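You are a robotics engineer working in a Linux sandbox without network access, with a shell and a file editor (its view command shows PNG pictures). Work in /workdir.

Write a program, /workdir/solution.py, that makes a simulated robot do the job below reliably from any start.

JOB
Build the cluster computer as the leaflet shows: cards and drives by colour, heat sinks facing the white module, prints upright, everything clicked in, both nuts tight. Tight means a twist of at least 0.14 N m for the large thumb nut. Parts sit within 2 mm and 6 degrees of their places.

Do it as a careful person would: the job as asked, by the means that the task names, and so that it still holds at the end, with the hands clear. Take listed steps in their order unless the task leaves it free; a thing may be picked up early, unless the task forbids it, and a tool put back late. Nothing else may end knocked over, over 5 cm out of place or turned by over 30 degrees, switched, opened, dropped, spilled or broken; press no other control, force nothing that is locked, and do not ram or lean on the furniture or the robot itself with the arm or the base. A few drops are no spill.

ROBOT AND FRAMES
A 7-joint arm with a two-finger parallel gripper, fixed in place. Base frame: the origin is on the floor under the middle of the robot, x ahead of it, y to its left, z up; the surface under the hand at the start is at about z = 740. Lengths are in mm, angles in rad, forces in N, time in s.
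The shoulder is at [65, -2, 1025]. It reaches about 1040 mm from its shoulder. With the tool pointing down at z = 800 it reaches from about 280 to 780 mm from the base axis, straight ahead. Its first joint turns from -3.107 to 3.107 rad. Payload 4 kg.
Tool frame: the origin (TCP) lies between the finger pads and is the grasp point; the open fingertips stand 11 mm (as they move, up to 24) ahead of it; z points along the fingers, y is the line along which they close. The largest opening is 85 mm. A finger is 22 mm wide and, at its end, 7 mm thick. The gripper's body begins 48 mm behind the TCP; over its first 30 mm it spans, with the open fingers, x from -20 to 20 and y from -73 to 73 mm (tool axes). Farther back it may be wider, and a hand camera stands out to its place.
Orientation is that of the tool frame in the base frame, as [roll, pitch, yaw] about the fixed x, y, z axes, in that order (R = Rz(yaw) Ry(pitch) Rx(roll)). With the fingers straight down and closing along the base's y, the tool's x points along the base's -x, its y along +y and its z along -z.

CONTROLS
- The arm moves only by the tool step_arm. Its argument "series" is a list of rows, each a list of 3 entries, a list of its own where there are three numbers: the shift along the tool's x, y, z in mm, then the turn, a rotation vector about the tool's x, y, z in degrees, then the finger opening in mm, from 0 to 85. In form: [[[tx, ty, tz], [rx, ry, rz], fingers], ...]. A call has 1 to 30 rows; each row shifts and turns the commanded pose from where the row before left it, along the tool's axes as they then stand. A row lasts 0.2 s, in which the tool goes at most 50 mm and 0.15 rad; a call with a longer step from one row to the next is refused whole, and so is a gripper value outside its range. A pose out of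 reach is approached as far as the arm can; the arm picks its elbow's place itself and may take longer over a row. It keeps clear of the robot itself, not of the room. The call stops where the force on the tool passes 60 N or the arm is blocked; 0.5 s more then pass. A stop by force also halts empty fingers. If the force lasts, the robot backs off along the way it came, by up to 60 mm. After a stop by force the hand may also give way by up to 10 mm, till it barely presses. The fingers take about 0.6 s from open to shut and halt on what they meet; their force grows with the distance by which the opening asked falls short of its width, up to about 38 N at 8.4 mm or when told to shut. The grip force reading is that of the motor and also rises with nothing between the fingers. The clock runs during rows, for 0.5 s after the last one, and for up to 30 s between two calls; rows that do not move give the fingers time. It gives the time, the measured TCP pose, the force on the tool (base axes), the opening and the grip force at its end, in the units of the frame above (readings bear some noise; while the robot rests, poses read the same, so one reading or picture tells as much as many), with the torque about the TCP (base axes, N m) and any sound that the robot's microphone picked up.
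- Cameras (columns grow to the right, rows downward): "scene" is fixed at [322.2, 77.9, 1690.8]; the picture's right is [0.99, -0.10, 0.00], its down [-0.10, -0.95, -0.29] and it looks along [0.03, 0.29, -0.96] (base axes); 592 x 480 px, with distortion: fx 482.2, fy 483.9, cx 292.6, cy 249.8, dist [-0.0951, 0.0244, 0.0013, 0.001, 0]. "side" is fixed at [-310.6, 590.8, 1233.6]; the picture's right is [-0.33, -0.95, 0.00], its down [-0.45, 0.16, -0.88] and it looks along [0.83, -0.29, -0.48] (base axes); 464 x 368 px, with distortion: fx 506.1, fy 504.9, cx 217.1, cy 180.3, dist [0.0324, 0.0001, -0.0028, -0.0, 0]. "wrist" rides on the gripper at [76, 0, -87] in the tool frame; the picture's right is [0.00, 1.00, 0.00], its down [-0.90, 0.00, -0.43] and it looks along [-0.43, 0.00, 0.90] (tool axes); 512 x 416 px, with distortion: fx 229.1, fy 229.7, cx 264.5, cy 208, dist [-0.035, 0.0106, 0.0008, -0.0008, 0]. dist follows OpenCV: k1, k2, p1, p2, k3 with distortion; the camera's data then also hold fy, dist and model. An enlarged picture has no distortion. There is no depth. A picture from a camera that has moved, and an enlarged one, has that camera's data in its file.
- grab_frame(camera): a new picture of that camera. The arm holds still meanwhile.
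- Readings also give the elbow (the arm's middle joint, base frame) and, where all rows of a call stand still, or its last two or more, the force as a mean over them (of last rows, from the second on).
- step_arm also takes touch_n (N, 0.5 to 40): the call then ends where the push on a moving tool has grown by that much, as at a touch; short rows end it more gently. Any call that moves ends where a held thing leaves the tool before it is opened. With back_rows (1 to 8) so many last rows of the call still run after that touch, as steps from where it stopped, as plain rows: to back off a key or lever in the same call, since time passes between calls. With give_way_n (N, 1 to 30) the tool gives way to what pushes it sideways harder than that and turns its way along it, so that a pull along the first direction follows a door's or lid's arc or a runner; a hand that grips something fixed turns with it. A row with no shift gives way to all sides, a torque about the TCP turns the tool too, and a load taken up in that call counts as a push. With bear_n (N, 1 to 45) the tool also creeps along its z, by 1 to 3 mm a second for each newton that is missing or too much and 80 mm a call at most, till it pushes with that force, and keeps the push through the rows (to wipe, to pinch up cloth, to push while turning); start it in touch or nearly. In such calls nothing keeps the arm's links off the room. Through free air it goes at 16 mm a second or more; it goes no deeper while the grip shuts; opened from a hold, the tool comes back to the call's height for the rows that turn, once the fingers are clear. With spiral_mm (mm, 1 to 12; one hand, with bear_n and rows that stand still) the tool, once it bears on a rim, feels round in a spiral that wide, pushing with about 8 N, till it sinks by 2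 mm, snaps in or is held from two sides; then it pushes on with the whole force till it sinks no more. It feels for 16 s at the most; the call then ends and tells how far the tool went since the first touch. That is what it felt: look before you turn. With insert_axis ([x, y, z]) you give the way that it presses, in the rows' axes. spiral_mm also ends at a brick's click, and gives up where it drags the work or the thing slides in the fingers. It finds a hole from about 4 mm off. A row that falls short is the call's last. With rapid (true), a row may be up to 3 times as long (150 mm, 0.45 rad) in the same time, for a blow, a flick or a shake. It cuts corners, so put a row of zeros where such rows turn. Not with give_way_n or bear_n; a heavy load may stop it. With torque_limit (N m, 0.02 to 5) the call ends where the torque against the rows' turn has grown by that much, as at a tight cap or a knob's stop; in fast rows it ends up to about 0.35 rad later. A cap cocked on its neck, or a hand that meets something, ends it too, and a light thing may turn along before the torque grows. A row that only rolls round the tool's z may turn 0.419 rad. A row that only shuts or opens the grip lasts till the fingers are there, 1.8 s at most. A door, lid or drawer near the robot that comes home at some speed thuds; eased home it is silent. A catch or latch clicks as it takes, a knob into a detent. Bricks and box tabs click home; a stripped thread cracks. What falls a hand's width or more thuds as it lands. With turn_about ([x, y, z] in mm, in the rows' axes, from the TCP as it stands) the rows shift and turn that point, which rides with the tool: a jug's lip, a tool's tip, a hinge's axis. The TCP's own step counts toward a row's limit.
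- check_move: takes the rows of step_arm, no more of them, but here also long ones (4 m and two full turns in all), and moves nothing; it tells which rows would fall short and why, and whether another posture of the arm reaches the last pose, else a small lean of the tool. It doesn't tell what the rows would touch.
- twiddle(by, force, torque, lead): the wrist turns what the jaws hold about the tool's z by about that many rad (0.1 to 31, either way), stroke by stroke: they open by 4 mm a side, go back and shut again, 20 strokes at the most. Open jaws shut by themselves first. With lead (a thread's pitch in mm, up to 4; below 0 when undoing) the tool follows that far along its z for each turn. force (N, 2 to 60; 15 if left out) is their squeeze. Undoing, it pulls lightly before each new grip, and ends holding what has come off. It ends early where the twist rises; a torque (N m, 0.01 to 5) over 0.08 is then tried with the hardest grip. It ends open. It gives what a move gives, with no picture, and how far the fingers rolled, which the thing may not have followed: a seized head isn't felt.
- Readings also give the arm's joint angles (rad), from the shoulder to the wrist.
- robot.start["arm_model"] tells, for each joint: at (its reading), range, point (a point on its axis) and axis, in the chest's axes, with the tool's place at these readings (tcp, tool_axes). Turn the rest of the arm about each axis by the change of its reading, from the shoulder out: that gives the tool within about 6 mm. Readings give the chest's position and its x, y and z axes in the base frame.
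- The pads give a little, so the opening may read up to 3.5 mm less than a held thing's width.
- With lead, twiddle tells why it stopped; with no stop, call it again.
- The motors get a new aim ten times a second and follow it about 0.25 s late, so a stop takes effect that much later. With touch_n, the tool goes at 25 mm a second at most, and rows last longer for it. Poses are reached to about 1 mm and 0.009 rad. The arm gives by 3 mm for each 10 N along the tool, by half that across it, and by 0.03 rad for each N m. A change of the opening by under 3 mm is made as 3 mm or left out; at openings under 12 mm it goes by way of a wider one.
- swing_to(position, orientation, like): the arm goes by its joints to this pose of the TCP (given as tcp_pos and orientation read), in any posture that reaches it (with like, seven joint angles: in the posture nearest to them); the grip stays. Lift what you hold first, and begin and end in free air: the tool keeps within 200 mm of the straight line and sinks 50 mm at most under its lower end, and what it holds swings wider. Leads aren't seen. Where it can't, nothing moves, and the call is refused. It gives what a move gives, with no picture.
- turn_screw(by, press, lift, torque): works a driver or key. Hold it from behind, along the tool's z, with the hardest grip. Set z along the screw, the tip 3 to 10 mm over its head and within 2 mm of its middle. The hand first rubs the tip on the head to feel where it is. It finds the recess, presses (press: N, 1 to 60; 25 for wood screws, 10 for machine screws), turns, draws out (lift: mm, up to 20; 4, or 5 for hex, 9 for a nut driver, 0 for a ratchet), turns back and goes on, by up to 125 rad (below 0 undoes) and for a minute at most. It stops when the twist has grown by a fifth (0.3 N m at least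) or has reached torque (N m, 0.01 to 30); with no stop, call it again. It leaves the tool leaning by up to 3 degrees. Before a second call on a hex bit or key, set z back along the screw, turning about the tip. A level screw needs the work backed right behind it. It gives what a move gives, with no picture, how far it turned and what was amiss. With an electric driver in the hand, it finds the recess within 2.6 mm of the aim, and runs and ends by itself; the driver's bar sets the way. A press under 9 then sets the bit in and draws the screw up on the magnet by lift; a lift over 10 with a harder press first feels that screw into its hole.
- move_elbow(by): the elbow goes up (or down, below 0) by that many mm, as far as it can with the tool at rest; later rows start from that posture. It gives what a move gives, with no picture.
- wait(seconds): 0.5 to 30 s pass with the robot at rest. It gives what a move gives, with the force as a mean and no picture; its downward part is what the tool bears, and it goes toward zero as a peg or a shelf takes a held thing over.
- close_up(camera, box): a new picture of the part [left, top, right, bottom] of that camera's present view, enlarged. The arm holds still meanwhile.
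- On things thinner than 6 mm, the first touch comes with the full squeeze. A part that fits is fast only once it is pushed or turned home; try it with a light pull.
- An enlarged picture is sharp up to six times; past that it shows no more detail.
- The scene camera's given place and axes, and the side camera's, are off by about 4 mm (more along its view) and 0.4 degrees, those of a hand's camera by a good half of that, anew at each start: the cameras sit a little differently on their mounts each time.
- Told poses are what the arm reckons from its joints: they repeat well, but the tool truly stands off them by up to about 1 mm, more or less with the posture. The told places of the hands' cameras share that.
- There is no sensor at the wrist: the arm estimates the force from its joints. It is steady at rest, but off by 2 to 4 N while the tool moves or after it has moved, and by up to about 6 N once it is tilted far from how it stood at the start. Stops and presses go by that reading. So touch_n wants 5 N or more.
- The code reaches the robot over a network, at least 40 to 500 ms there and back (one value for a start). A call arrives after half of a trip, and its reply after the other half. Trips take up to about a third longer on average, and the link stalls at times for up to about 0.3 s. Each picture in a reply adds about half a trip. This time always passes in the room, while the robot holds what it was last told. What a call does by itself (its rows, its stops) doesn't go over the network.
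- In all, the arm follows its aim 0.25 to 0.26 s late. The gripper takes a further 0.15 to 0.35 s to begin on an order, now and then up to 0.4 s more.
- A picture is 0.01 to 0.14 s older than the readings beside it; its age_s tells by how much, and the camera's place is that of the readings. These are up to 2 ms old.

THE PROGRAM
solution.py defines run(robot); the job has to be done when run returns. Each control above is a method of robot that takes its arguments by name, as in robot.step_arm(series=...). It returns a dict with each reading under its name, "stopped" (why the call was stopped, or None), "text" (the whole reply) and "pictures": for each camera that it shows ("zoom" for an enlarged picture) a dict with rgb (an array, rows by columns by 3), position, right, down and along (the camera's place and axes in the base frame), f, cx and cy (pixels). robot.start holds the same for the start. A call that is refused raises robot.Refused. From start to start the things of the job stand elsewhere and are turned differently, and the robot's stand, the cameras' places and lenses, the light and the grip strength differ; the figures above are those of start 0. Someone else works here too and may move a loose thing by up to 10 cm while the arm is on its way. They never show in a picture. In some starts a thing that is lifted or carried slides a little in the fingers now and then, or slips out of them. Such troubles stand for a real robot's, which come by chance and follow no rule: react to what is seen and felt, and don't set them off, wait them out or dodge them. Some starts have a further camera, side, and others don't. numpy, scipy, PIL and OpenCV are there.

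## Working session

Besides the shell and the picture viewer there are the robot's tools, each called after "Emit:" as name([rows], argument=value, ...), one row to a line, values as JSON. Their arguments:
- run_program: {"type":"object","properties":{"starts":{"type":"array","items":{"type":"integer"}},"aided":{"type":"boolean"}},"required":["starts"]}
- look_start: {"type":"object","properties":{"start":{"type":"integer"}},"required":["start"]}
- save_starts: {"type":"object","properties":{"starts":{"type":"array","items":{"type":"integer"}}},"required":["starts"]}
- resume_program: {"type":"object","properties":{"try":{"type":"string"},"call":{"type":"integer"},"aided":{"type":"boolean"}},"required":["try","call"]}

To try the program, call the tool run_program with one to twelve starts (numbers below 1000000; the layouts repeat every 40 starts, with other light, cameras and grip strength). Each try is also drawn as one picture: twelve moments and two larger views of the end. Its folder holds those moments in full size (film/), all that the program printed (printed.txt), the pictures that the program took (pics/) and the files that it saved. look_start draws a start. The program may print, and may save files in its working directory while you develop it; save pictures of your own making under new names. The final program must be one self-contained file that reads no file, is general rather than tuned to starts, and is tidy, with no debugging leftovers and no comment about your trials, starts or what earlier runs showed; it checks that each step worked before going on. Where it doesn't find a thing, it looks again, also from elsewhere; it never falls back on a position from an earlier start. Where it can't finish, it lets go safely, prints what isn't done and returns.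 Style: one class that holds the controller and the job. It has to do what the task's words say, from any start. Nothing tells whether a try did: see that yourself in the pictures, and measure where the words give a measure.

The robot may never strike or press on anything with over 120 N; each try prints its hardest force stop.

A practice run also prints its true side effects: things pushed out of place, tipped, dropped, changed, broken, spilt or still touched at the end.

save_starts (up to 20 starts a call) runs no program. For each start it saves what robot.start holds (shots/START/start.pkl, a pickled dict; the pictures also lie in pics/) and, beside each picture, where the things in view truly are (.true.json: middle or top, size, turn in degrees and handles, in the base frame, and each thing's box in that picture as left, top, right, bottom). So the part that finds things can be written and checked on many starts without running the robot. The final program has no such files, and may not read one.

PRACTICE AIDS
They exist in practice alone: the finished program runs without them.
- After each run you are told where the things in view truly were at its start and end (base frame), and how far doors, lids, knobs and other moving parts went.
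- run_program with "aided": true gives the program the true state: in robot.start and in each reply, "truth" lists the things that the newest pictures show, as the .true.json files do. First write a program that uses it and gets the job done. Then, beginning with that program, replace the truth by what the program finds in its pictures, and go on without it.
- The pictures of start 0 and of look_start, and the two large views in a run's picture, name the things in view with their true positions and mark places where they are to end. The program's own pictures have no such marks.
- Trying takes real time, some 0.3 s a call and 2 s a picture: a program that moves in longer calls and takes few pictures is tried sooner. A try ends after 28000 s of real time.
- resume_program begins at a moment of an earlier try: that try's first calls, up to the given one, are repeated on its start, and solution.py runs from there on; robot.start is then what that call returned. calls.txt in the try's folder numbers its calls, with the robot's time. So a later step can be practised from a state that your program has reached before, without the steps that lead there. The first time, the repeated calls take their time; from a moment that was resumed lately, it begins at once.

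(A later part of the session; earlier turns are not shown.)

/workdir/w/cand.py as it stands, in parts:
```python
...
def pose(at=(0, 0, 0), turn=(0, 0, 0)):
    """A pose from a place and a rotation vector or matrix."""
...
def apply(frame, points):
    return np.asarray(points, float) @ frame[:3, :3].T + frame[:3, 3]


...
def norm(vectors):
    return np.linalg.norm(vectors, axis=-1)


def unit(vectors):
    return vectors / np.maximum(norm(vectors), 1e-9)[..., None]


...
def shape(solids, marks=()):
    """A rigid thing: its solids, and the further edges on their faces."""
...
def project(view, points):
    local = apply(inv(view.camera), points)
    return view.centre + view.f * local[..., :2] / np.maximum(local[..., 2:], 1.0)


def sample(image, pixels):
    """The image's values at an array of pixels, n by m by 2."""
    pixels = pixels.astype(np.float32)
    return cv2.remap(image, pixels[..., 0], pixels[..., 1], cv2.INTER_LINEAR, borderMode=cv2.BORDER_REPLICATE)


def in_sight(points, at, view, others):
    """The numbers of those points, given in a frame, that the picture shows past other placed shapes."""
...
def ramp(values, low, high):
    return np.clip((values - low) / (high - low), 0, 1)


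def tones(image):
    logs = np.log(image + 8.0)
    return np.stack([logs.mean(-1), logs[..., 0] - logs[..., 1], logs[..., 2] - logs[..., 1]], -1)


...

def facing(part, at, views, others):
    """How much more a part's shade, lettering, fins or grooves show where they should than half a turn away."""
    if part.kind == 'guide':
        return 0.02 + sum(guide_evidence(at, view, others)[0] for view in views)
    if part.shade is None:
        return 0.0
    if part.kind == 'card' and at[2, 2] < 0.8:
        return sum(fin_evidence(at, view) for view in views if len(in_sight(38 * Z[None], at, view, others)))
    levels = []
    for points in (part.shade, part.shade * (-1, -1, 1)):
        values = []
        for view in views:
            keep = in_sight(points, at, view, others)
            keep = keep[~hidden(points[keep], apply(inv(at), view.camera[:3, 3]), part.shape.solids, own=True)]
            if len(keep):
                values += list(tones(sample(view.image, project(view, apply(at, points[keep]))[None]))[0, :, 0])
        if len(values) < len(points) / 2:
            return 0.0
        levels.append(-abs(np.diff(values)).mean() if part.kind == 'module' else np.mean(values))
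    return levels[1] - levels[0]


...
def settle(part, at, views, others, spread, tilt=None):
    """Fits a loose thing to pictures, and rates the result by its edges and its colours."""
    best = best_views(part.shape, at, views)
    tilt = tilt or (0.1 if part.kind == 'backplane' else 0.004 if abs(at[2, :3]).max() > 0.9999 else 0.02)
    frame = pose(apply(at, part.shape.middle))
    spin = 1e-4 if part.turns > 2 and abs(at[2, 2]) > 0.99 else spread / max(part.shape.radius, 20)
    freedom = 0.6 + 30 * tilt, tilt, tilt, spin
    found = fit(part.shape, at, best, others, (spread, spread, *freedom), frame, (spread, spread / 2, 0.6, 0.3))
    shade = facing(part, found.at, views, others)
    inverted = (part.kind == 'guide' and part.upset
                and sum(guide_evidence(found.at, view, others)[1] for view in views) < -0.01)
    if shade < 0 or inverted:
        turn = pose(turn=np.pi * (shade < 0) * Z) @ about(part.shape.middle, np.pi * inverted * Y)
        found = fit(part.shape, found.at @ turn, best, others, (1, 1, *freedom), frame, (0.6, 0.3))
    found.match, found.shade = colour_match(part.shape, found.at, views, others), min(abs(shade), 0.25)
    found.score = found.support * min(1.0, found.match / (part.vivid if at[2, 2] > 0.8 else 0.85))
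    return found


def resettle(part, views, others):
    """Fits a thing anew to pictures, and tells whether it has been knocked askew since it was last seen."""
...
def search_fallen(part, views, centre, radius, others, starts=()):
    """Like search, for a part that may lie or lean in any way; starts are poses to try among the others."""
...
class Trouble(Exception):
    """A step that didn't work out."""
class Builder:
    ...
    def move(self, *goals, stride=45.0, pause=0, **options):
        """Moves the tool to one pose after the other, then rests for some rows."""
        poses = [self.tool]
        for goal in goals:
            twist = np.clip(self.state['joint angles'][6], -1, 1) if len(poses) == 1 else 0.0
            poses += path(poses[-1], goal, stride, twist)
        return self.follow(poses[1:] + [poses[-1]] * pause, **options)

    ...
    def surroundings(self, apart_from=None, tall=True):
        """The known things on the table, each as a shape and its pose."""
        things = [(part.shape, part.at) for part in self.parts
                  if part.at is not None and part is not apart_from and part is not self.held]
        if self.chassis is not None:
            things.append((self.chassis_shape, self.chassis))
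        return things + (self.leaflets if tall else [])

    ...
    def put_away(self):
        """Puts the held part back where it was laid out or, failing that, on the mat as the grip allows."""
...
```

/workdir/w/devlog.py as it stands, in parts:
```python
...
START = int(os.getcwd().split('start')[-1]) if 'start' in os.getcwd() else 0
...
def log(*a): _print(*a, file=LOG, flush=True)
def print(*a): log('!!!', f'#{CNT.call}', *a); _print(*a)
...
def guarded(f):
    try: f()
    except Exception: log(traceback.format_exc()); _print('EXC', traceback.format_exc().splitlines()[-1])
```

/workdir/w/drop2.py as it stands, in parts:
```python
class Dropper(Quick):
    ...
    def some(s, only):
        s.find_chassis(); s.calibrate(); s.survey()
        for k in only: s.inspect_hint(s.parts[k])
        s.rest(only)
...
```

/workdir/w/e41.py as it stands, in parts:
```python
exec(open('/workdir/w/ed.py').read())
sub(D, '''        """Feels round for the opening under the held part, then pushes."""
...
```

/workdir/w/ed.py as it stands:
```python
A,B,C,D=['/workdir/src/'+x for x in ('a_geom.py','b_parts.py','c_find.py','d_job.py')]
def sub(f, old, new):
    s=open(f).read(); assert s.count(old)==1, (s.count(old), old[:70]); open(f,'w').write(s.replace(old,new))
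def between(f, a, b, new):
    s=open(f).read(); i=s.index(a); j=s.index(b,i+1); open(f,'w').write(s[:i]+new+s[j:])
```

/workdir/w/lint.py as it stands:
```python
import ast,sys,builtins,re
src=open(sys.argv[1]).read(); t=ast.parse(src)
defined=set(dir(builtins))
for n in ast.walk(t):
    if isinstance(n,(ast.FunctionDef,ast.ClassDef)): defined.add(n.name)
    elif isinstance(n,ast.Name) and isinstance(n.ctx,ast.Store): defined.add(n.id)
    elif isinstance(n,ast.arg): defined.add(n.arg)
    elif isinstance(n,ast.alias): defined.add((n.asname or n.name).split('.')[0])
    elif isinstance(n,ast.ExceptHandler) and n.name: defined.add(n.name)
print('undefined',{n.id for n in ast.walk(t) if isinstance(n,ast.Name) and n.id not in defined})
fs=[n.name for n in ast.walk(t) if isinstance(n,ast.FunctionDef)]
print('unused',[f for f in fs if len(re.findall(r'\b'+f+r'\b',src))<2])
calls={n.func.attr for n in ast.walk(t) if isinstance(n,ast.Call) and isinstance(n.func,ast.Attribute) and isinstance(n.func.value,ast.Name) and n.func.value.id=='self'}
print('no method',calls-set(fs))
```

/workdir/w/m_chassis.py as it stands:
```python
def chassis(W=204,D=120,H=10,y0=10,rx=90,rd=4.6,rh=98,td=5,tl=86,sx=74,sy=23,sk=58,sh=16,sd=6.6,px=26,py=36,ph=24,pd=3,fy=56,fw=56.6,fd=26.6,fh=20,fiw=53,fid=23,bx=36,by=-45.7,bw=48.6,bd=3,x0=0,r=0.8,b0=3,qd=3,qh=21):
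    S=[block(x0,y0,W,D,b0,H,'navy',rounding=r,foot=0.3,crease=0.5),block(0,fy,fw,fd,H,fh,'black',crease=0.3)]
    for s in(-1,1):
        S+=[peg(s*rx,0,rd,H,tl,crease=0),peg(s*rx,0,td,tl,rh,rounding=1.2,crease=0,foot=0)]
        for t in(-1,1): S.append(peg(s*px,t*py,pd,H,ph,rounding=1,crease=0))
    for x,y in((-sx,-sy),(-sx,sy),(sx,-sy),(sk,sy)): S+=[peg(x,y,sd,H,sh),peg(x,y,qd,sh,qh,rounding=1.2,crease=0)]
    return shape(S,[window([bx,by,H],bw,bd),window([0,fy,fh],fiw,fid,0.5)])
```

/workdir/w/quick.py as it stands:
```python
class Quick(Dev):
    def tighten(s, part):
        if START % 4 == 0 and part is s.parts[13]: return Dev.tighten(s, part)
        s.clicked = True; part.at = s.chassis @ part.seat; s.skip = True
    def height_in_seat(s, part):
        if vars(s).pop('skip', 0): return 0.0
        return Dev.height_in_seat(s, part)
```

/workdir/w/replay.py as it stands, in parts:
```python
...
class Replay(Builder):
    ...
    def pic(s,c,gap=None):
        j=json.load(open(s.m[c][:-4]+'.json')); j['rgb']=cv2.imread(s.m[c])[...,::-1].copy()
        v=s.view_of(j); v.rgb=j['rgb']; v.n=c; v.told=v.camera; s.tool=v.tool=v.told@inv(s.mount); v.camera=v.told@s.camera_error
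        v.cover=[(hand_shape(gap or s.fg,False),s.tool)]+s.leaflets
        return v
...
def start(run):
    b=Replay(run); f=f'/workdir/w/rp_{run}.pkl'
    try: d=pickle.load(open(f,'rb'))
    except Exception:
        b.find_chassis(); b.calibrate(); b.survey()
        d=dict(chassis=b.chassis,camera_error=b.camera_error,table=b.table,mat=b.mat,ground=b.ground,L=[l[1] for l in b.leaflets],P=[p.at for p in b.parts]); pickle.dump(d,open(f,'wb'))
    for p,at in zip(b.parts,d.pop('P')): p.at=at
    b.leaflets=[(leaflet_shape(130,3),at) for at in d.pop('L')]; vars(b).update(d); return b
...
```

```bash
cd /workdir && cat > w/e42.py <<'E'
exec(open('/workdir/w/ed.py').read())
sub(C, '''def facing(part, at, views, others):''', '''def sheen(at, view, others):
    """How plainly a picture shows the even streak of light along a lying pillar, from 0 to 1."""
    eye, axis = apply(inv(at), view.camera[:3, 3]), np.outer(np.arange(5, 70, 4), Z)
    axis = axis[in_sight(axis + 6 * unit(eye * (1, 1, 0)), at, view, others)]
    if len(axis) < 6:
        return 0.0
    points = axis[:, None] + np.outer(np.linspace(-5.5, 5.5, 12), unit(np.cross(Z, eye)))
    levels = tones(sample(view.image, project(view, apply(at, points))))[..., 0]
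    profile = np.median(levels, 0)
    unevenness = np.sqrt((levels - profile).var(1).mean())
    return ramp(profile[2:-2].max() - profile[[0, -1]].max() - 2.5 * unevenness, 0.1, 0.45)


def facing(part, at, views, others):''')
sub(C, '''    found.score = found.support * min(1.0, found.match / (part.vivid if at[2, 2] > 0.8 else 0.85))
''', '''    found.score = found.support * min(1.0, found.match / (part.vivid if at[2, 2] > 0.8 else 0.85))
    if part.kind == 'pillar' and abs(at[2, 2]) < 0.8:
        streak = max([0.0] + [sheen(found.at, view, others) for view in best])
        found.support, found.score = found.support * (1 + 0.3 * streak), found.score * (0.85 + 0.45 * streak)
''')
E
python3 w/e42.py && cat src/[a-d]_*.py > w/cand.py && python3 w/lint.py w/cand.py
cat > w/t44.py <<'E'
from replay import *
b=start('037_start6006')
for p in b.parts[:11]: p.done=True; p.at=b.chassis@p.seat
part=b.parts[11]; part.at=None; part.upset=True; others=b.surroundings(apart_from=part)
def show(R):
    seen=[]
    for f in R:
        if all(norm(apply(f.at-g.at,part.shape.middle))>38 for g in seen): seen.append(f)
    return [('%.2f %.2f up %.2f'%(f.score,f.support,f.at[2,2]),apply(f.at,part.shape.middle).round()) for f in seen[:4]]
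for cs,c,r in (((330,331,333,334,336,337),(304,614),220),((407,408,410,411,413,414,416,417,419,420,422,423),b.chassis[:2,3],420),((339,341,343),(397,639),58),((432,434,436),(193,825),58),((359,361,363),(104,578),58)):
    print(cs,show(search_fallen(part,[b.pic(k,22) for k in cs],np.r_[c,b.table],r,others)),flush=True)
E
cd w && time python3 t44.py
cd /workdir; cat > w/pil.py <<'E'
class Misser(Dropper):
    n = 0
    def bring(s, part):
        seat = Dropper.bring(s, part); s.n += 1
        if s.n == 2:
            log('FORCED PUT AWAY'); part.at = pose((1.8, 1.2, 0)) @ part.at; s.put_away(); raise Trouble('PUT AWAY')
        log('FORCED MISS'); s.move(pose((1.9, 1.2, 0)) @ s.tool); return seat
def run(robot):
    if START in (7002, 7003):
        b = Misser(robot); guarded(lambda: b.some([10, 11]))
    else:
        b = Dropper(robot); b.todo = [10, 11]; guarded(lambda: b.some([10, 11]))
E
cat w/quick.py w/drop2.py w/pil.py | w/mk.sh; python3 -c "import ast;ast.parse(open('/workdir/solution.py').read())"
```

```text
undefined set()
unused ['__init__']
no method set()
(330, 331, 333, 334, 336, 337) [('0.62 0.63 up -0.00', array([397., 641., 746.])), ('0.48 0.48 up 0.98', array([375., 681., 782.])), ('0.42 0.50 up 0.13', array([275., 473., 799.])), ('0.40 0.47 up 0.71', array([220., 812., 789.]))]
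(407, 408, 410, 411, 413, 414, 416, 417, 419, 420, 422, 423) [('0.72 0.72 up 0.97', array([-59., 609., 779.])), ('0.60 0.60 up 0.91', array([190., 824., 787.])), ('0.60 0.61 up -0.00', array([397., 641., 746.])), ('0.55 0.65 up 0.02', array([293., 453., 796.]))]
(339, 341, 343) [('0.73 0.64 up 0.00', array([396., 640., 746.])), ('0.43 0.43 up 0.99', array([414., 615., 788.])), ('0.33 0.33 up 0.98', array([383., 683., 778.]))]
(432, 434, 436) [('0.55 0.55 up 0.96', array([208., 820., 786.])), ('0.41 0.46 up 0.18', array([128., 881., 759.])), ('0.41 0.48 up -0.01', array([184., 826., 747.])), ('0.33 0.35 up 0.96', array([186., 853., 779.]))]
(359, 361, 363) [('0.50 0.59 up -0.16', array([ 74., 600., 750.])), ('0.34 0.34 up 0.97', array([ 89., 559., 777.])), ('0.30 0.30 up 0.98', array([130., 557., 776.])), ('0.24 0.24 up 0.97', array([ 86., 609., 787.]))]
real	1m13.218s
user	1m33.634s
sys	0m0.466s
```

Emit:
run_program(starts=[7002,7003,7006,7001,7012,7015], aided=true)

```text
start 7002: the program ran to its end; ended at 212 s after 100 calls; force stops 0; side effects: none; picture: runs/038_start7002/film.png
truly, at the start (base frame, mm): cluster chassis middle [249.0, 486.0, 789.0], turned -45.0 degrees; cream card guide middle [174.0, 679.0, 760.0], turned -64.0 degrees; cream card guide middle [247.0, 845.0, 760.0], turned -115.0 degrees; cooling fan middle [471.0, 441.0, 765.0], turned -21.0 degrees; silver pillar middle [261.0, 614.0, 785.0], turned -30.0 degrees; silver pillar middle [300.0, 592.0, 785.0], turned -30.0 degrees; black top plate middle [213.0, 315.0, 754.0], turned -39.0 degrees; green backplane middle [-11.0, 536.0, 758.0], turned -46.0 degrees; orange power module middle [312.0, 348.0, 754.0], turned 113.0 degrees; white network module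 middle [391.0, 331.0, 754.0], turned -80.0 degrees; red compute card middle [97.0, 613.0, 782.0], turned -65.0 degrees; red flash drive middle [420.0, 404.0, 763.0], turned -52.0 degrees; yellow compute card middle [71.0, 667.0, 782.0], turned -65.0 degrees; yellow flash drive middle [460.0, 354.0, 763.0], turned -52.0 degrees; green compute card middle [109.0, 586.0, 782.0], turned -65.0 degrees; green flash drive middle [400.0, 429.0, 763.0], turned -52.0 degrees
truly, at the end (base frame, mm): cluster chassis middle [249.0, 486.0, 789.0], turned -45.0 degrees; cream card guide middle [174.0, 679.0, 760.0], turned -64.0 degrees; cream card guide middle [247.0, 845.0, 760.0], turned -115.0 degrees; cooling fan middle [471.0, 441.0, 765.0], turned -21.0 degrees; silver pillar middle [178.0, 543.0, 786.0], turned -16.0 degrees; silver pillar middle [306.0, 416.0, 786.0], turned -37.0 degrees; black top plate middle [213.0, 315.0, 754.0], turned -39.0 degrees; green backplane middle [-11.0, 536.0, 758.0], turned -46.0 degrees; orange power module middle [312.0, 348.0, 754.0], turned 113.0 degrees; white network module middle [391.0, 331.0, 754.0], turned -80.0 degrees; red compute card middle [97.0, 613.0, 782.0], turned -65.0 degrees; red flash drive middle [420.0, 404.0, 763.0], turned -52.0 degrees; yellow compute card middle [71.0, 667.0, 782.0], turned -65.0 degrees; yellow flash drive middle [460.0, 354.0, 763.0], turned -52.0 degrees; green compute card middle [109.0, 586.0, 782.0], turned -65.0 degrees; green flash drive middle [400.0, 429.0, 763.0], turned -52.0 degrees
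pillar: PUT AWAY

start 7003: the program ran to its end; ended at 212 s after 101 calls; force stops 0; side effects: none; picture: runs/038_start7003/film.png
truly, at the start (base frame, mm): cluster chassis middle [387.0, 490.0, 789.0], turned -38.0 degrees; cream card guide middle [264.0, 687.0, 760.0], turned -45.0 degrees; cream card guide middle [302.0, 740.0, 760.0], turned 109.0 degrees; cooling fan middle [439.0, 226.0, 765.0], turned 99.0 degrees; silver pillar middle [364.0, 681.0, 785.0], turned -51.0 degrees; silver pillar middle [391.0, 647.0, 785.0], turned -51.0 degrees; black top plate middle [335.0, 351.0, 754.0], turned -37.0 degrees; green backplane middle [147.0, 566.0, 754.0], turned 138.0 degrees; orange power module middle [505.0, 382.0, 754.0], turned -66.0 degrees; white network module middle [486.0, 305.0, 754.0], turned -110.0 degrees; red compute card middle [256.0, 604.0, 782.0], turned -43.0 degrees; red flash drive middle [600.0, 444.0, 763.0], turned -61.0 degrees; yellow compute card middle [212.0, 645.0, 782.0], turned -43.0 degrees; yellow flash drive middle [631.0, 388.0, 763.0], turned -61.0 degrees; green compute card middle [277.0, 583.0, 782.0], turned -43.0 degrees; green flash drive middle [584.0, 472.0, 763.0], turned -61.0 degrees
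truly, at the end (base frame, mm): cluster chassis middle [387.0, 490.0, 789.0], turned -39.0 degrees; cream card guide middle [264.0, 687.0, 760.0], turned -45.0 degrees; cream card guide middle [302.0, 740.0, 760.0], turned 109.0 degrees; cooling fan middle [439.0, 226.0, 765.0], turned 99.0 degrees; silver pillar middle [310.0, 538.0, 786.0], turned -60.0 degrees; silver pillar middle [451.0, 427.0, 786.0], turned -72.0 degrees; black top plate middle [335.0, 351.0, 754.0], turned -37.0 degrees; green backplane middle [147.0, 566.0, 754.0], turned 138.0 degrees; orange power module middle [505.0, 382.0, 754.0], turned -66.0 degrees; white network module middle [486.0, 305.0, 754.0], turned -110.0 degrees; red compute card middle [256.0, 604.0, 782.0], turned -43.0 degrees; red flash drive middle [600.0, 444.0, 763.0], turned -61.0 degrees; yellow compute card middle [212.0, 645.0, 782.0], turned -43.0 degrees; yellow flash drive middle [631.0, 388.0, 763.0], turned -61.0 degrees; green compute card middle [277.0, 583.0, 782.0], turned -43.0 degrees; green flash drive middle [584.0, 472.0, 763.0], turned -61.0 degrees
pillar: PUT AWAY

start 7006: the program ran to its end; ended at 333 s after 157 calls; force stops 0; side effects: none; picture: runs/038_start7006/film.png
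truly, at the start (base frame, mm): cluster chassis middle [269.0, 439.0, 789.0], turned -46.0 degrees; cream card guide middle [183.0, 644.0, 760.0], turned -54.0 degrees; cream card guide middle [231.0, 696.0, 760.0], turned 140.0 degrees; cooling fan middle [504.0, 456.0, 765.0], turned -114.0 degrees; silver pillar middle [304.0, 614.0, 785.0], turned -77.0 degrees; silver pillar middle [314.0, 572.0, 785.0], turned -77.0 degrees; black top plate middle [271.0, 231.0, 754.0], turned -40.0 degrees; green backplane middle [93.0, 428.0, 758.0], turned 128.0 degrees; orange power module middle [362.0, 260.0, 754.0], turned -21.0 degrees; white network module middle [421.0, 246.0, 754.0], turned -148.0 degrees; red compute card middle [127.0, 557.0, 782.0], turned -38.0 degrees; red flash drive middle [436.0, 346.0, 763.0], turned -38.0 degrees; yellow compute card middle [80.0, 594.0, 782.0], turned -38.0 degrees; yellow flash drive middle [487.0, 307.0, 763.0], turned -38.0 degrees; green compute card middle [151.0, 539.0, 782.0], turned -38.0 degrees; green flash drive middle [411.0, 366.0, 763.0], turned -38.0 degrees
truly, at the end (base frame, mm): cluster chassis middle [269.0, 439.0, 789.0], turned -46.0 degrees; cream card guide middle [183.0, 644.0, 760.0], turned -54.0 degrees; cream card guide middle [231.0, 696.0, 760.0], turned 140.0 degrees; cooling fan middle [504.0, 456.0, 765.0], turned -114.0 degrees; silver pillar middle [325.0, 367.0, 786.0], turned -88.0 degrees; silver pillar middle [199.0, 496.0, 786.0], turned -77.0 degrees; black top plate middle [271.0, 231.0, 754.0], turned -40.0 degrees; green backplane middle [93.0, 428.0, 758.0], turned 128.0 degrees; orange power module middle [362.0, 260.0, 754.0], turned -21.0 degrees; white network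 module middle [421.0, 246.0, 754.0], turned -148.0 degrees; red compute card middle [127.0, 557.0, 782.0], turned -38.0 degrees; red flash drive middle [436.0, 346.0, 763.0], turned -38.0 degrees; yellow compute card middle [80.0, 594.0, 782.0], turned -38.0 degrees; yellow flash drive middle [487.0, 307.0, 763.0], turned -38.0 degrees; green compute card middle [151.0, 539.0, 782.0], turned -38.0 degrees; green flash drive middle [411.0, 366.0, 763.0], turned -38.0 degrees
pillar: DROPPED
pillar: DROPPED

start 7001: the program ran to its end; ended at 531 s after 193 calls; force stops 0; side effects: none; picture: runs/038_start7001/film.png
truly, at the start (base frame, mm): cluster chassis middle [390.0, 345.0, 789.0], turned -45.0 degrees; cream card guide middle [319.0, 594.0, 760.0], turned -53.0 degrees; cream card guide middle [404.0, 536.0, 760.0], turned 22.0 degrees; cooling fan middle [640.0, 343.0, 765.0], turned -69.0 degrees; silver pillar middle [447.0, 490.0, 785.0], turned -20.0 degrees; silver pillar middle [488.0, 474.0, 785.0], turned -20.0 degrees; black top plate middle [346.0, 163.0, 754.0], turned -51.0 degrees; green backplane middle [176.0, 350.0, 758.0], turned -25.0 degrees; orange power module middle [524.0, 174.0, 754.0], turned 120.0 degrees; white network module middle [476.0, 202.0, 754.0], turned 135.0 degrees; red compute card middle [225.0, 466.0, 782.0], turned -49.0 degrees; red flash drive middle [556.0, 268.0, 763.0], turned -56.0 degrees; yellow compute card middle [185.0, 511.0, 782.0], turned -49.0 degrees; yellow flash drive middle [592.0, 214.0, 763.0], turned -56.0 degrees; green compute card middle [244.0, 443.0, 782.0], turned -49.0 degrees; green flash drive middle [539.0, 294.0, 763.0], turned -56.0 degrees
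truly, at the end (base frame, mm): 
pillar: DROPPED
pillar: DROPPED
pillar: the hand has no room to take it

start 7012: the program ran to its end; ended at 301 s after 130 calls; force stops 0; side effects: none; picture: runs/038_start7012/film.png
truly, at the start (base frame, mm): cluster chassis middle [341.0, 443.0, 789.0], turned -52.0 degrees; cream card guide middle [243.0, 673.0, 760.0], turned -53.0 degrees; cream card guide middle [140.0, 388.0, 760.0], turned -56.0 degrees; cooling fan middle [535.0, 239.0, 765.0], turned -12.0 degrees; silver pillar middle [387.0, 597.0, 785.0], turned -59.0 degrees; silver pillar middle [409.0, 559.0, 785.0], turned -59.0 degrees; black top plate middle [345.0, 233.0, 754.0], turned -55.0 degrees; green backplane middle [164.0, 451.0, 758.0], turned -45.0 degrees; orange power module middle [490.0, 451.0, 754.0], turned -39.0 degrees; white network module middle [417.0, 277.0, 754.0], turned 125.0 degrees; red compute card middle [203.0, 601.0, 782.0], turned -37.0 degrees; red flash drive middle [524.0, 373.0, 763.0], turned -36.0 degrees; yellow compute card middle [155.0, 637.0, 782.0], turned -37.0 degrees; yellow flash drive middle [575.0, 335.0, 763.0], turned -36.0 degrees; green compute card middle [227.0, 583.0, 782.0], turned -37.0 degrees; green flash drive middle [498.0, 391.0, 763.0], turned -36.0 degrees
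truly, at the end (base frame, mm): cluster chassis middle [341.0, 443.0, 789.0], turned -52.0 degrees; cream card guide middle [243.0, 673.0, 760.0], turned -53.0 degrees; cream card guide middle [140.0, 388.0, 760.0], turned -56.0 degrees; cooling fan middle [535.0, 239.0, 765.0], turned -12.0 degrees; silver pillar middle [277.0, 507.0, 786.0], turned -17.0 degrees; silver pillar middle [388.0, 366.0, 786.0], turned 1.0 degrees; black top plate middle [345.0, 233.0, 754.0], turned -55.0 degrees; green backplane middle [164.0, 451.0, 758.0], turned -45.0 degrees; orange power module middle [490.0, 451.0, 754.0], turned -39.0 degrees; white network module middle [417.0, 277.0, 754.0], turned 125.0 degrees; red compute card middle [203.0, 601.0, 782.0], turned -37.0 degrees; red flash drive middle [524.0, 373.0, 763.0], turned -36.0 degrees; yellow compute card middle [155.0, 637.0, 782.0], turned -37.0 degrees; yellow flash drive middle [575.0, 335.0, 763.0], turned -36.0 degrees; green compute card middle [227.0, 583.0, 782.0], turned -37.0 degrees; green flash drive middle [498.0, 391.0, 763.0], turned -36.0 degrees
pillar: DROPPED
pillar: DROPPED

start 7015: the program ran to its end; ended at 263 s after 120 calls; force stops 0; side effects: none; picture: runs/038_start7015/film.png
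truly, at the start (base frame, mm): cluster chassis middle [473.0, 128.0, 789.0], turned -87.0 degrees; cream card guide middle [558.0, 277.0, 760.0], turned -11.0 degrees; cream card guide middle [579.0, 366.0, 760.0], turned 12.0 degrees; cooling fan middle [610.0, -36.0, 765.0], turned -165.0 degrees; silver pillar middle [582.0, 200.0, 785.0], turned -82.0 degrees; silver pillar middle [588.0, 156.0, 785.0], turned -82.0 degrees; black top plate middle [359.0, 68.0, 754.0], turned -87.0 degrees; green backplane middle [291.0, 327.0, 758.0], turned -51.0 degrees; orange power module middle [370.0, -72.0, 754.0], turned -17.0 degrees; white network module middle [458.0, -89.0, 754.0], turned 172.0 degrees; red compute card middle [443.0, 327.0, 782.0], turned -79.0 degrees; red flash drive middle [525.0, -64.0, 763.0], turned -87.0 degrees; yellow compute card middle [432.0, 386.0, 782.0], turned -79.0 degrees; yellow flash drive middle [529.0, -128.0, 763.0], turned -87.0 degrees; green compute card middle [449.0, 298.0, 782.0], turned -79.0 degrees; green flash drive middle [524.0, -32.0, 763.0], turned -87.0 degrees
truly, at the end (base frame, mm): cluster chassis middle [473.0, 128.0, 789.0], turned -87.0 degrees; cream card guide middle [558.0, 277.0, 760.0], turned -11.0 degrees; cream card guide middle [579.0, 366.0, 760.0], turned 12.0 degrees; cooling fan middle [610.0, -36.0, 765.0], turned -165.0 degrees; silver pillar middle [467.0, 38.0, 786.0], turned -101.0 degrees; silver pillar middle [459.0, 217.0, 786.0], turned -80.0 degrees; black top plate middle [359.0, 68.0, 754.0], turned -87.0 degrees; green backplane middle [291.0, 327.0, 758.0], turned -51.0 degrees; orange power module middle [370.0, -72.0, 754.0], turned -17.0 degrees; white network module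 middle [458.0, -89.0, 754.0], turned 172.0 degrees; red compute card middle [443.0, 327.0, 782.0], turned -79.0 degrees; red flash drive middle [525.0, -64.0, 763.0], turned -87.0 degrees; yellow compute card middle [432.0, 386.0, 782.0], turned -79.0 degrees; yellow flash drive middle [529.0, -128.0, 763.0], turned -87.0 degrees; green compute card middle [449.0, 298.0, 782.0], turned -79.0 degrees; green flash drive middle [524.0, -32.0, 763.0], turned -87.0 degrees
pillar: DROPPED
pillar: DROPPED
```

```bash
cd /workdir; cp w/final_v12.py solution.py; grep -A12 "FORCED" runs/038_start7002/log.txt | cut -c1-200 | head -70; echo; grep -v "^  #.* move" runs/038_start7001/log.txt | tail -50 | cut -c1-260
```

```text
FORCED MISS
  #44 move [179.1 544.  919.7  74.9   0.3] miss [-0.11  0.4   0.35 -0.02 -0.06  0.05]  F [-0.4, -1.6, 0.3] gap 12.1 t=91.1 
  #45 says stopped in row 3: touch
  #45 move [179.5 543.8 818.4  74.9   0.3] miss [  0.04  -0.68 -97.9   -0.    -0.    -0.11] {'touch_n': 8.0} F [-0.7, -2.2, 0.8] gap 12.1 t=92.5 STOP
    feel pic46 sup 0.73 wide 0.77 n 45 in hand [-0.09  0.02 -0.27 -0.08  0.34 -0.  ] 
    fit[sight] pic46 step [-0.02 -0.08 -0.08  0.04 -0.03 -0.01] sup 0.79 n 261 at [240.3 479.2 739.8 -45.2   0. ]
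    sight miss [ 1.25 -1.54 88.7   0.28  0.56  0.15]
  #47 says the tool went since the first touch: [-0.6, -1.2, -39.3]
  #47 move [179.4 544.3 916.2  75.    0.3] miss [-1.91 -0.9  79.89  0.14  0.65  0.08] {'bear_n': 10, 'spiral_mm': 3.0} F [0.1, 0.8, 3.2] gap 12.1 t=105.0 STOP
  #48 says stopped in row 5: touch
  #48 move [177.6 542.5 811.4  74.9   0.6] miss [ -0.06  -0.06 -16.6   -0.    -0.06   0.06] {'touch_n': 8.0} F [0.4, 0.1, 2.3] gap 12.1 t=106.7 STOP
    feel pic49 sup 0.77 wide 0.77 n 38 in hand [ 0.07  0.03 -0.07 -0.05 -0.05 -0.  ] 
    fit[sight] pic49 step [-0.35 -0.72 -0.02  0.03  0.    0.07] sup 0.75 n 72 at [241.  478.8 739.9 -45.1   0. ]
--
FORCED PUT AWAY
  #65 move [300.1 592.1 858.4  60.    0.3] miss [ 0.96 -0.02 -1.49 -0.08  0.27  0.18]  F [0.6, -0.3, 1.9] gap 12.1 t=125.7 
    feel pic66 sup 0.76 wide 0.78 n 45 in hand [-0.14 -0.11  1.09 -0.12  0.19 -0.  ] 
  #67 move [300.1 591.9 838.4  59.8   0.4] miss [ 1.05 -0.16 -1.02 -0.09  0.13 -0.02] {'touch_n': 8.0} F [0.1, -1.1, 4.9] gap 12.1 t=127.6 
  #68 says stopped in row 4: touch
  #68 move [300.5 592.9 816.4  59.8   0.5] miss [  0.46  -0.19 -22.7    0.     0.17  -0.  ] {'touch_n': 8.0} F [-0.3, -1.6, 0.9] gap 12.1 t=129.1 STOP
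  #69 says the tool went since the first touch: [0.8, -1.0, -1.5]
  #69 move [300.5 593.2 839.1  59.8   0.7] miss [-1.52  1.5  15.08  0.22  0.23  0.4 ] {'bear_n': 10, 'spiral_mm': 3.0} F [-1.4, 0.5, 6.0] gap 11.2 t=147.2 STOP
  #70 move [301.1 591.3 824.   59.4   1. ] miss [-0.17  0.1  -0.1   0.    0.    0.  ]  F [0.5, -1.3, -0.6] gap 18.4 t=149.0 
  #71 move [301.3 591.  869.1  59.4   1. ] miss [-1.54  2.62  5.26 -0.22 -0.4  -0.46]  F [0.7, -0.6, -0.4] gap 18.4 t=150.3 
!!! #71 pillar: PUT AWAY
== saved c71 at call 71 t=150.3 real 243 cpu 39 joints [1.094, 0.942, -0.204, 0.97, 0.175, 1.234, -0.225]
  #72 move [302.8 588.4 863.8  59.9   0.5] miss [-0.08  0.27  0.5  -0.   -0.11  0.  ]  F [0.5, -0.8, -0.3] gap 18.4 t=151.1 
--
FORCED MISS
  #91 move [306.2 417.  919.  164.6   0.4] miss [-0.29 -0.18 -0.23  0.02 -0.2   0.01]  F [0.1, -0.9, 0.8] gap 11.5 t=190.5 
  #92 says stopped in row 3: touch
  #92 move [306.4 416.7 818.2 164.6   0.3] miss [ -0.18   1.02 -99.2    0.    -0.     0.  ] {'touch_n': 8.0} F [0.8, 0.7, 2.4] gap 11.5 t=191.8 STOP
    feel pic93 sup 0.76 wide 0.78 n 45 in hand [ 0.17  0.13  0.04 -0.06  0.17 -0.  ] 
    fit[sight] pic93 step [-0.14  0.18 -0.04 -0.04  0.    0.04] sup 0.76 n 182 at [240.5 479.7 739.9 -45.1   0. ]
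    sight miss [ 2.04  2.21 89.82  0.34  0.01 -0.29]
  #94 says the tool went since the first touch: [-2.9, -1.9, -80.1]
  #94 move [306.4 417.4 917.1 164.6   0.4] miss [ 1.93 -3.17 79.89 -0.25 -0.99 -0.09] {'bear_n': 10, 'spiral_mm': 3.0} F [0.9, -0.7, 0.8] gap 11.2 t=205.3 STOP
  #95 says stopped in row 4: touch
  #95 move [303.6 415.4 812.2 164.7   1. ] miss [ -0.29   0.29 -15.8    0.12   0.11   0.06] {'touch_n': 8.0} F [0.1, -0.8, 3.8] gap 11.2 t=206.8 STOP
    feel pic96 sup 0.72 wide 0.74 n 29 in hand [ 0.43  0.06  0.3  -0.09 -0.   -0.  ] 
    fit[sight] pic96 step [ 0.11  0.05 -0.07 -0.02  0.01 -0.  ] sup 0.80 n 117 at [240.7 479.6 739.9 -45.1   0. ]

    plan 12 [ 0.   0.  78.2] cost 0.00 gap 22.0 [  0.26 434.96 818.14  -0.    -0.     1.86] 0.1s along [ 0. -0. -1.] 
    confirm pic95 step [-0.4  -0.1  -0.05  0.   -0.01 -0.  ] sup 0.76 match 1.00 n 58 at [480.2 113.6 739.9 121.6   0. ]
    confirm pic97 step [-0.39  0.07  0.04 -0.   -0.02 -0.  ] sup 0.77 match 1.00 n 60 at [480.3 113.3 739.9 121.6   0. ]
    feel pic101 sup 0.75 wide 0.76 n 46 in hand [ 1.28  0.05 -0.32  0.13 -0.27 -0.  ] 
    fit[sight] pic101 step [-0.34 -0.16  0.03  0.01  0.03 -0.02] sup 0.80 n 334 at [384.6 338.3 740.  -45.    0. ]
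    sight miss [ -0.18   0.26 112.18  -0.42  -0.09   0.09]
    feel pic104 sup 0.75 wide 0.75 n 46 in hand [ 1.27 -0.01 -0.32  0.08 -0.3  -0.  ] 
    fit[sight] pic104 step [ 0.04 -0.15 -0.04 -0.02  0.01  0.03] sup 0.78 n 284 at [384.5 338.4 739.9 -45.    0. ]
    sight miss [-0.66 -0.61 92.09  0.27 -0.14  0.03]
    feel pic106 sup 0.73 wide 0.74 n 43 in hand [ 1.28 -0.05 -0.31  0.07 -0.24 -0.  ] 
    fit[sight] pic106 step [ 0.    0.04 -0.02 -0.01  0.02  0.02] sup 0.79 n 286 at [384.5 338.3 739.9 -45.    0. ]
    sight miss [ 0.03  0.04 92.21  0.29 -0.07  0.04]
  #107 says stopped in row 21: touch
    feel pic108 sup 0.76 wide 0.77 n 35 in hand [ 1.2  -0.08 -0.37  0.07 -0.06  0.  ] 
    fit[sight] pic108 step [ 0.25 -0.07 -0.02 -0.01  0.01 -0.02] sup 0.71 n 93 at [384.2 338.5 739.9 -45.    0. ]
    sight miss [-0.84  0.54 -0.77  0.23  0.08  0.06]
    fit[height_in_seat] pic111 step [-0.02 -0.08 -0.01 -0.25 -0.05  0.01] sup 0.77 n 49 at [321.3 401.4 748.3 165.1   0. ]
    height in seat -0.8 clicked False
== saved 11 at call 111 t=291.4 real 421 cpu 108 joints [0.728, 0.632, -0.422, 1.642, 0.309, 0.939, 1.616]
===== 11 pillar
    plan 12 [ 0.   0.  78.2] cost 0.00 gap 22.0 [  0.9  625.11 827.13  -0.    -0.     1.72] 0.2s along [ 0. -0. -1.] 
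    confirm pic113 step [ 0.   -0.1  -0.07 -0.01  0.02 -0.  ] sup 0.80 match 1.00 n 61 at [447.9 490.4 748.9 150.    0. ]
    confirm pic116 step [-0.13  0.22 -0.04 -0.01  0.   -0.  ] sup 0.80 match 0.99 n 62 at [447.9 490.1 748.8 150.    0. ]
DROP pillar row 3
  #119 says heard: thud
!!! #119 pillar: DROPPED
== saved c119 at call 119 t=303.8 real 434 cpu 108 joints [0.405, 0.517, -0.318, 1.567, 0.171, 1.086, 1.592]
    fallen pics 123-130 11s 0.94 (0.82/0.98) [431. 414. 746.] up [1. 0. 0.] | 0.60 (0.60/1.00) [348. 584. 788.] up [ 0.29 -0.04  0.96] | 0.60 (0.70/0.99) [434. 415. 748.] up [ 1.    0.01 -0.02] TRUE [([430.0, 414.0, 746.0], 90, 40.0), ([319.0, 401.0, 786.0], 0
    fallen pics 132-136 16s 0.78 (0.78/0.93) [432. 414. 744.] up [1.   0.   0.01] | 0.74 (0.77/0.96) [434. 416. 749.] up [0.99 0.12 0.  ] | 0.66 (0.66/0.72) [442. 382. 784.] up [0.21 0.04 0.98] TRUE [([430.0, 414.0, 746.0], 90, 40.0), ([319.0, 401.0, 786.0], 0
    plan DRAG (array([  0.84, 556.68, 773.48,  -0.  ,  -0.  ,  -0.  ]), array([55.,  0.,  0.])) 0.2s
  #156 says stopped in row 8: touch
!!! #158 pillar: the hand has no room to take it
== saved c158 at call 158 t=431.1 real 614 cpu 184 joints [0.67, 0.92, -0.201, 1.236, 0.194, 1.005, -0.058]
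    fallen pics 162-169 15s 0.71 (0.73/0.99) [443. 420. 746.] up [ 1.  0. -0.] | 0.71 (0.73/0.99) [443. 420. 746.] up [ 1. -0. -0.] | 0.61 (0.61/0.78) [568. 284. 779.] up [ 0.68 -0.07  0.73] TRUE [([439.0, 417.0, 746.0], 90, -143.0), ([319.0, 401.0, 786.0], 0,
    fallen pics 171-175 16s 0.75 (0.65/0.99) [442. 419. 746.] up [ 1.  0. -0.] | 0.74 (0.64/0.99) [443. 419. 746.] up [ 1. -0.  0.] | 0.52 (0.52/0.93) [445. 406. 769.] up [1.   0.   0.06] TRUE [([439.0, 417.0, 746.0], 90, -143.0), ([319.0, 401.0, 786.0], 0, 12
    plan 12 [20.96 -0.   66.1 ] cost 2.00 gap 17 [  0.5  561.97 766.89   0.52   0.07  -1.44] 0.0s along [-0.87  0.   -0.5 ] 
    confirm pic178 step [ 0.05  3.33 -0.69  0.35 -0.02  0.  ] sup 0.80 match 1.00 n 60 at [417.4 447.7 746.  -53.4  90. ]
    confirm pic180 step [ 0.08  0.38 -0.25 -0.13 -0.01  0.  ] sup 0.77 match 0.78 n 59 at [416.9 447.7 746.1 -53.5  90. ]
    feel pic184 sup 0.77 wide 0.78 n 49 in hand [-0.32 -0.09 -0.56  0.1   0.07  0.15] 
    fit[sight] pic184 step [ 0.24 -0.15 -0.01 -0.   -0.   -0.01] sup 0.76 n 103 at [384.2 338.6 739.9 -45.    0. ]
    sight miss [ -0.69  -0.24 110.28   0.07  -0.28   0.21]
    feel pic187 sup 0.79 wide 0.80 n 50 in hand [-0.3  -0.14 -0.55  0.08  0.06  0.1 ] 
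    fit[sight] pic187 step [ 0.26  0.1  -0.01  0.02  0.    0.02] sup 0.78 n 87 at [384.  338.5 739.9 -45.    0. ]
    sight miss [ 0.12  0.56 91.83  0.03  0.35 -0.32]
  #188 says stopped in row 21: touch
    feel pic189 sup 0.79 wide 0.78 n 39 in hand [-0.57 -0.08 -0.59  0.01  0.2  -0.  ] 
    fit[sight] pic189 step [ 0.16  0.13 -0.   -0.   -0.    0.02] sup 0.73 n 27 at [383.9 338.4 739.9 -45.    0. ]
    sight miss [-1.11 -0.35  0.62 -0.12  0.26 -0.34]
    fit[height_in_seat] pic192 step [ 0.15 -0.23 -0.7   0.03  0.38  0.01] sup 0.79 n 51 at [448.7 275.1 749.1 164.7   0.6]
    height in seat -0.1 clicked False
```

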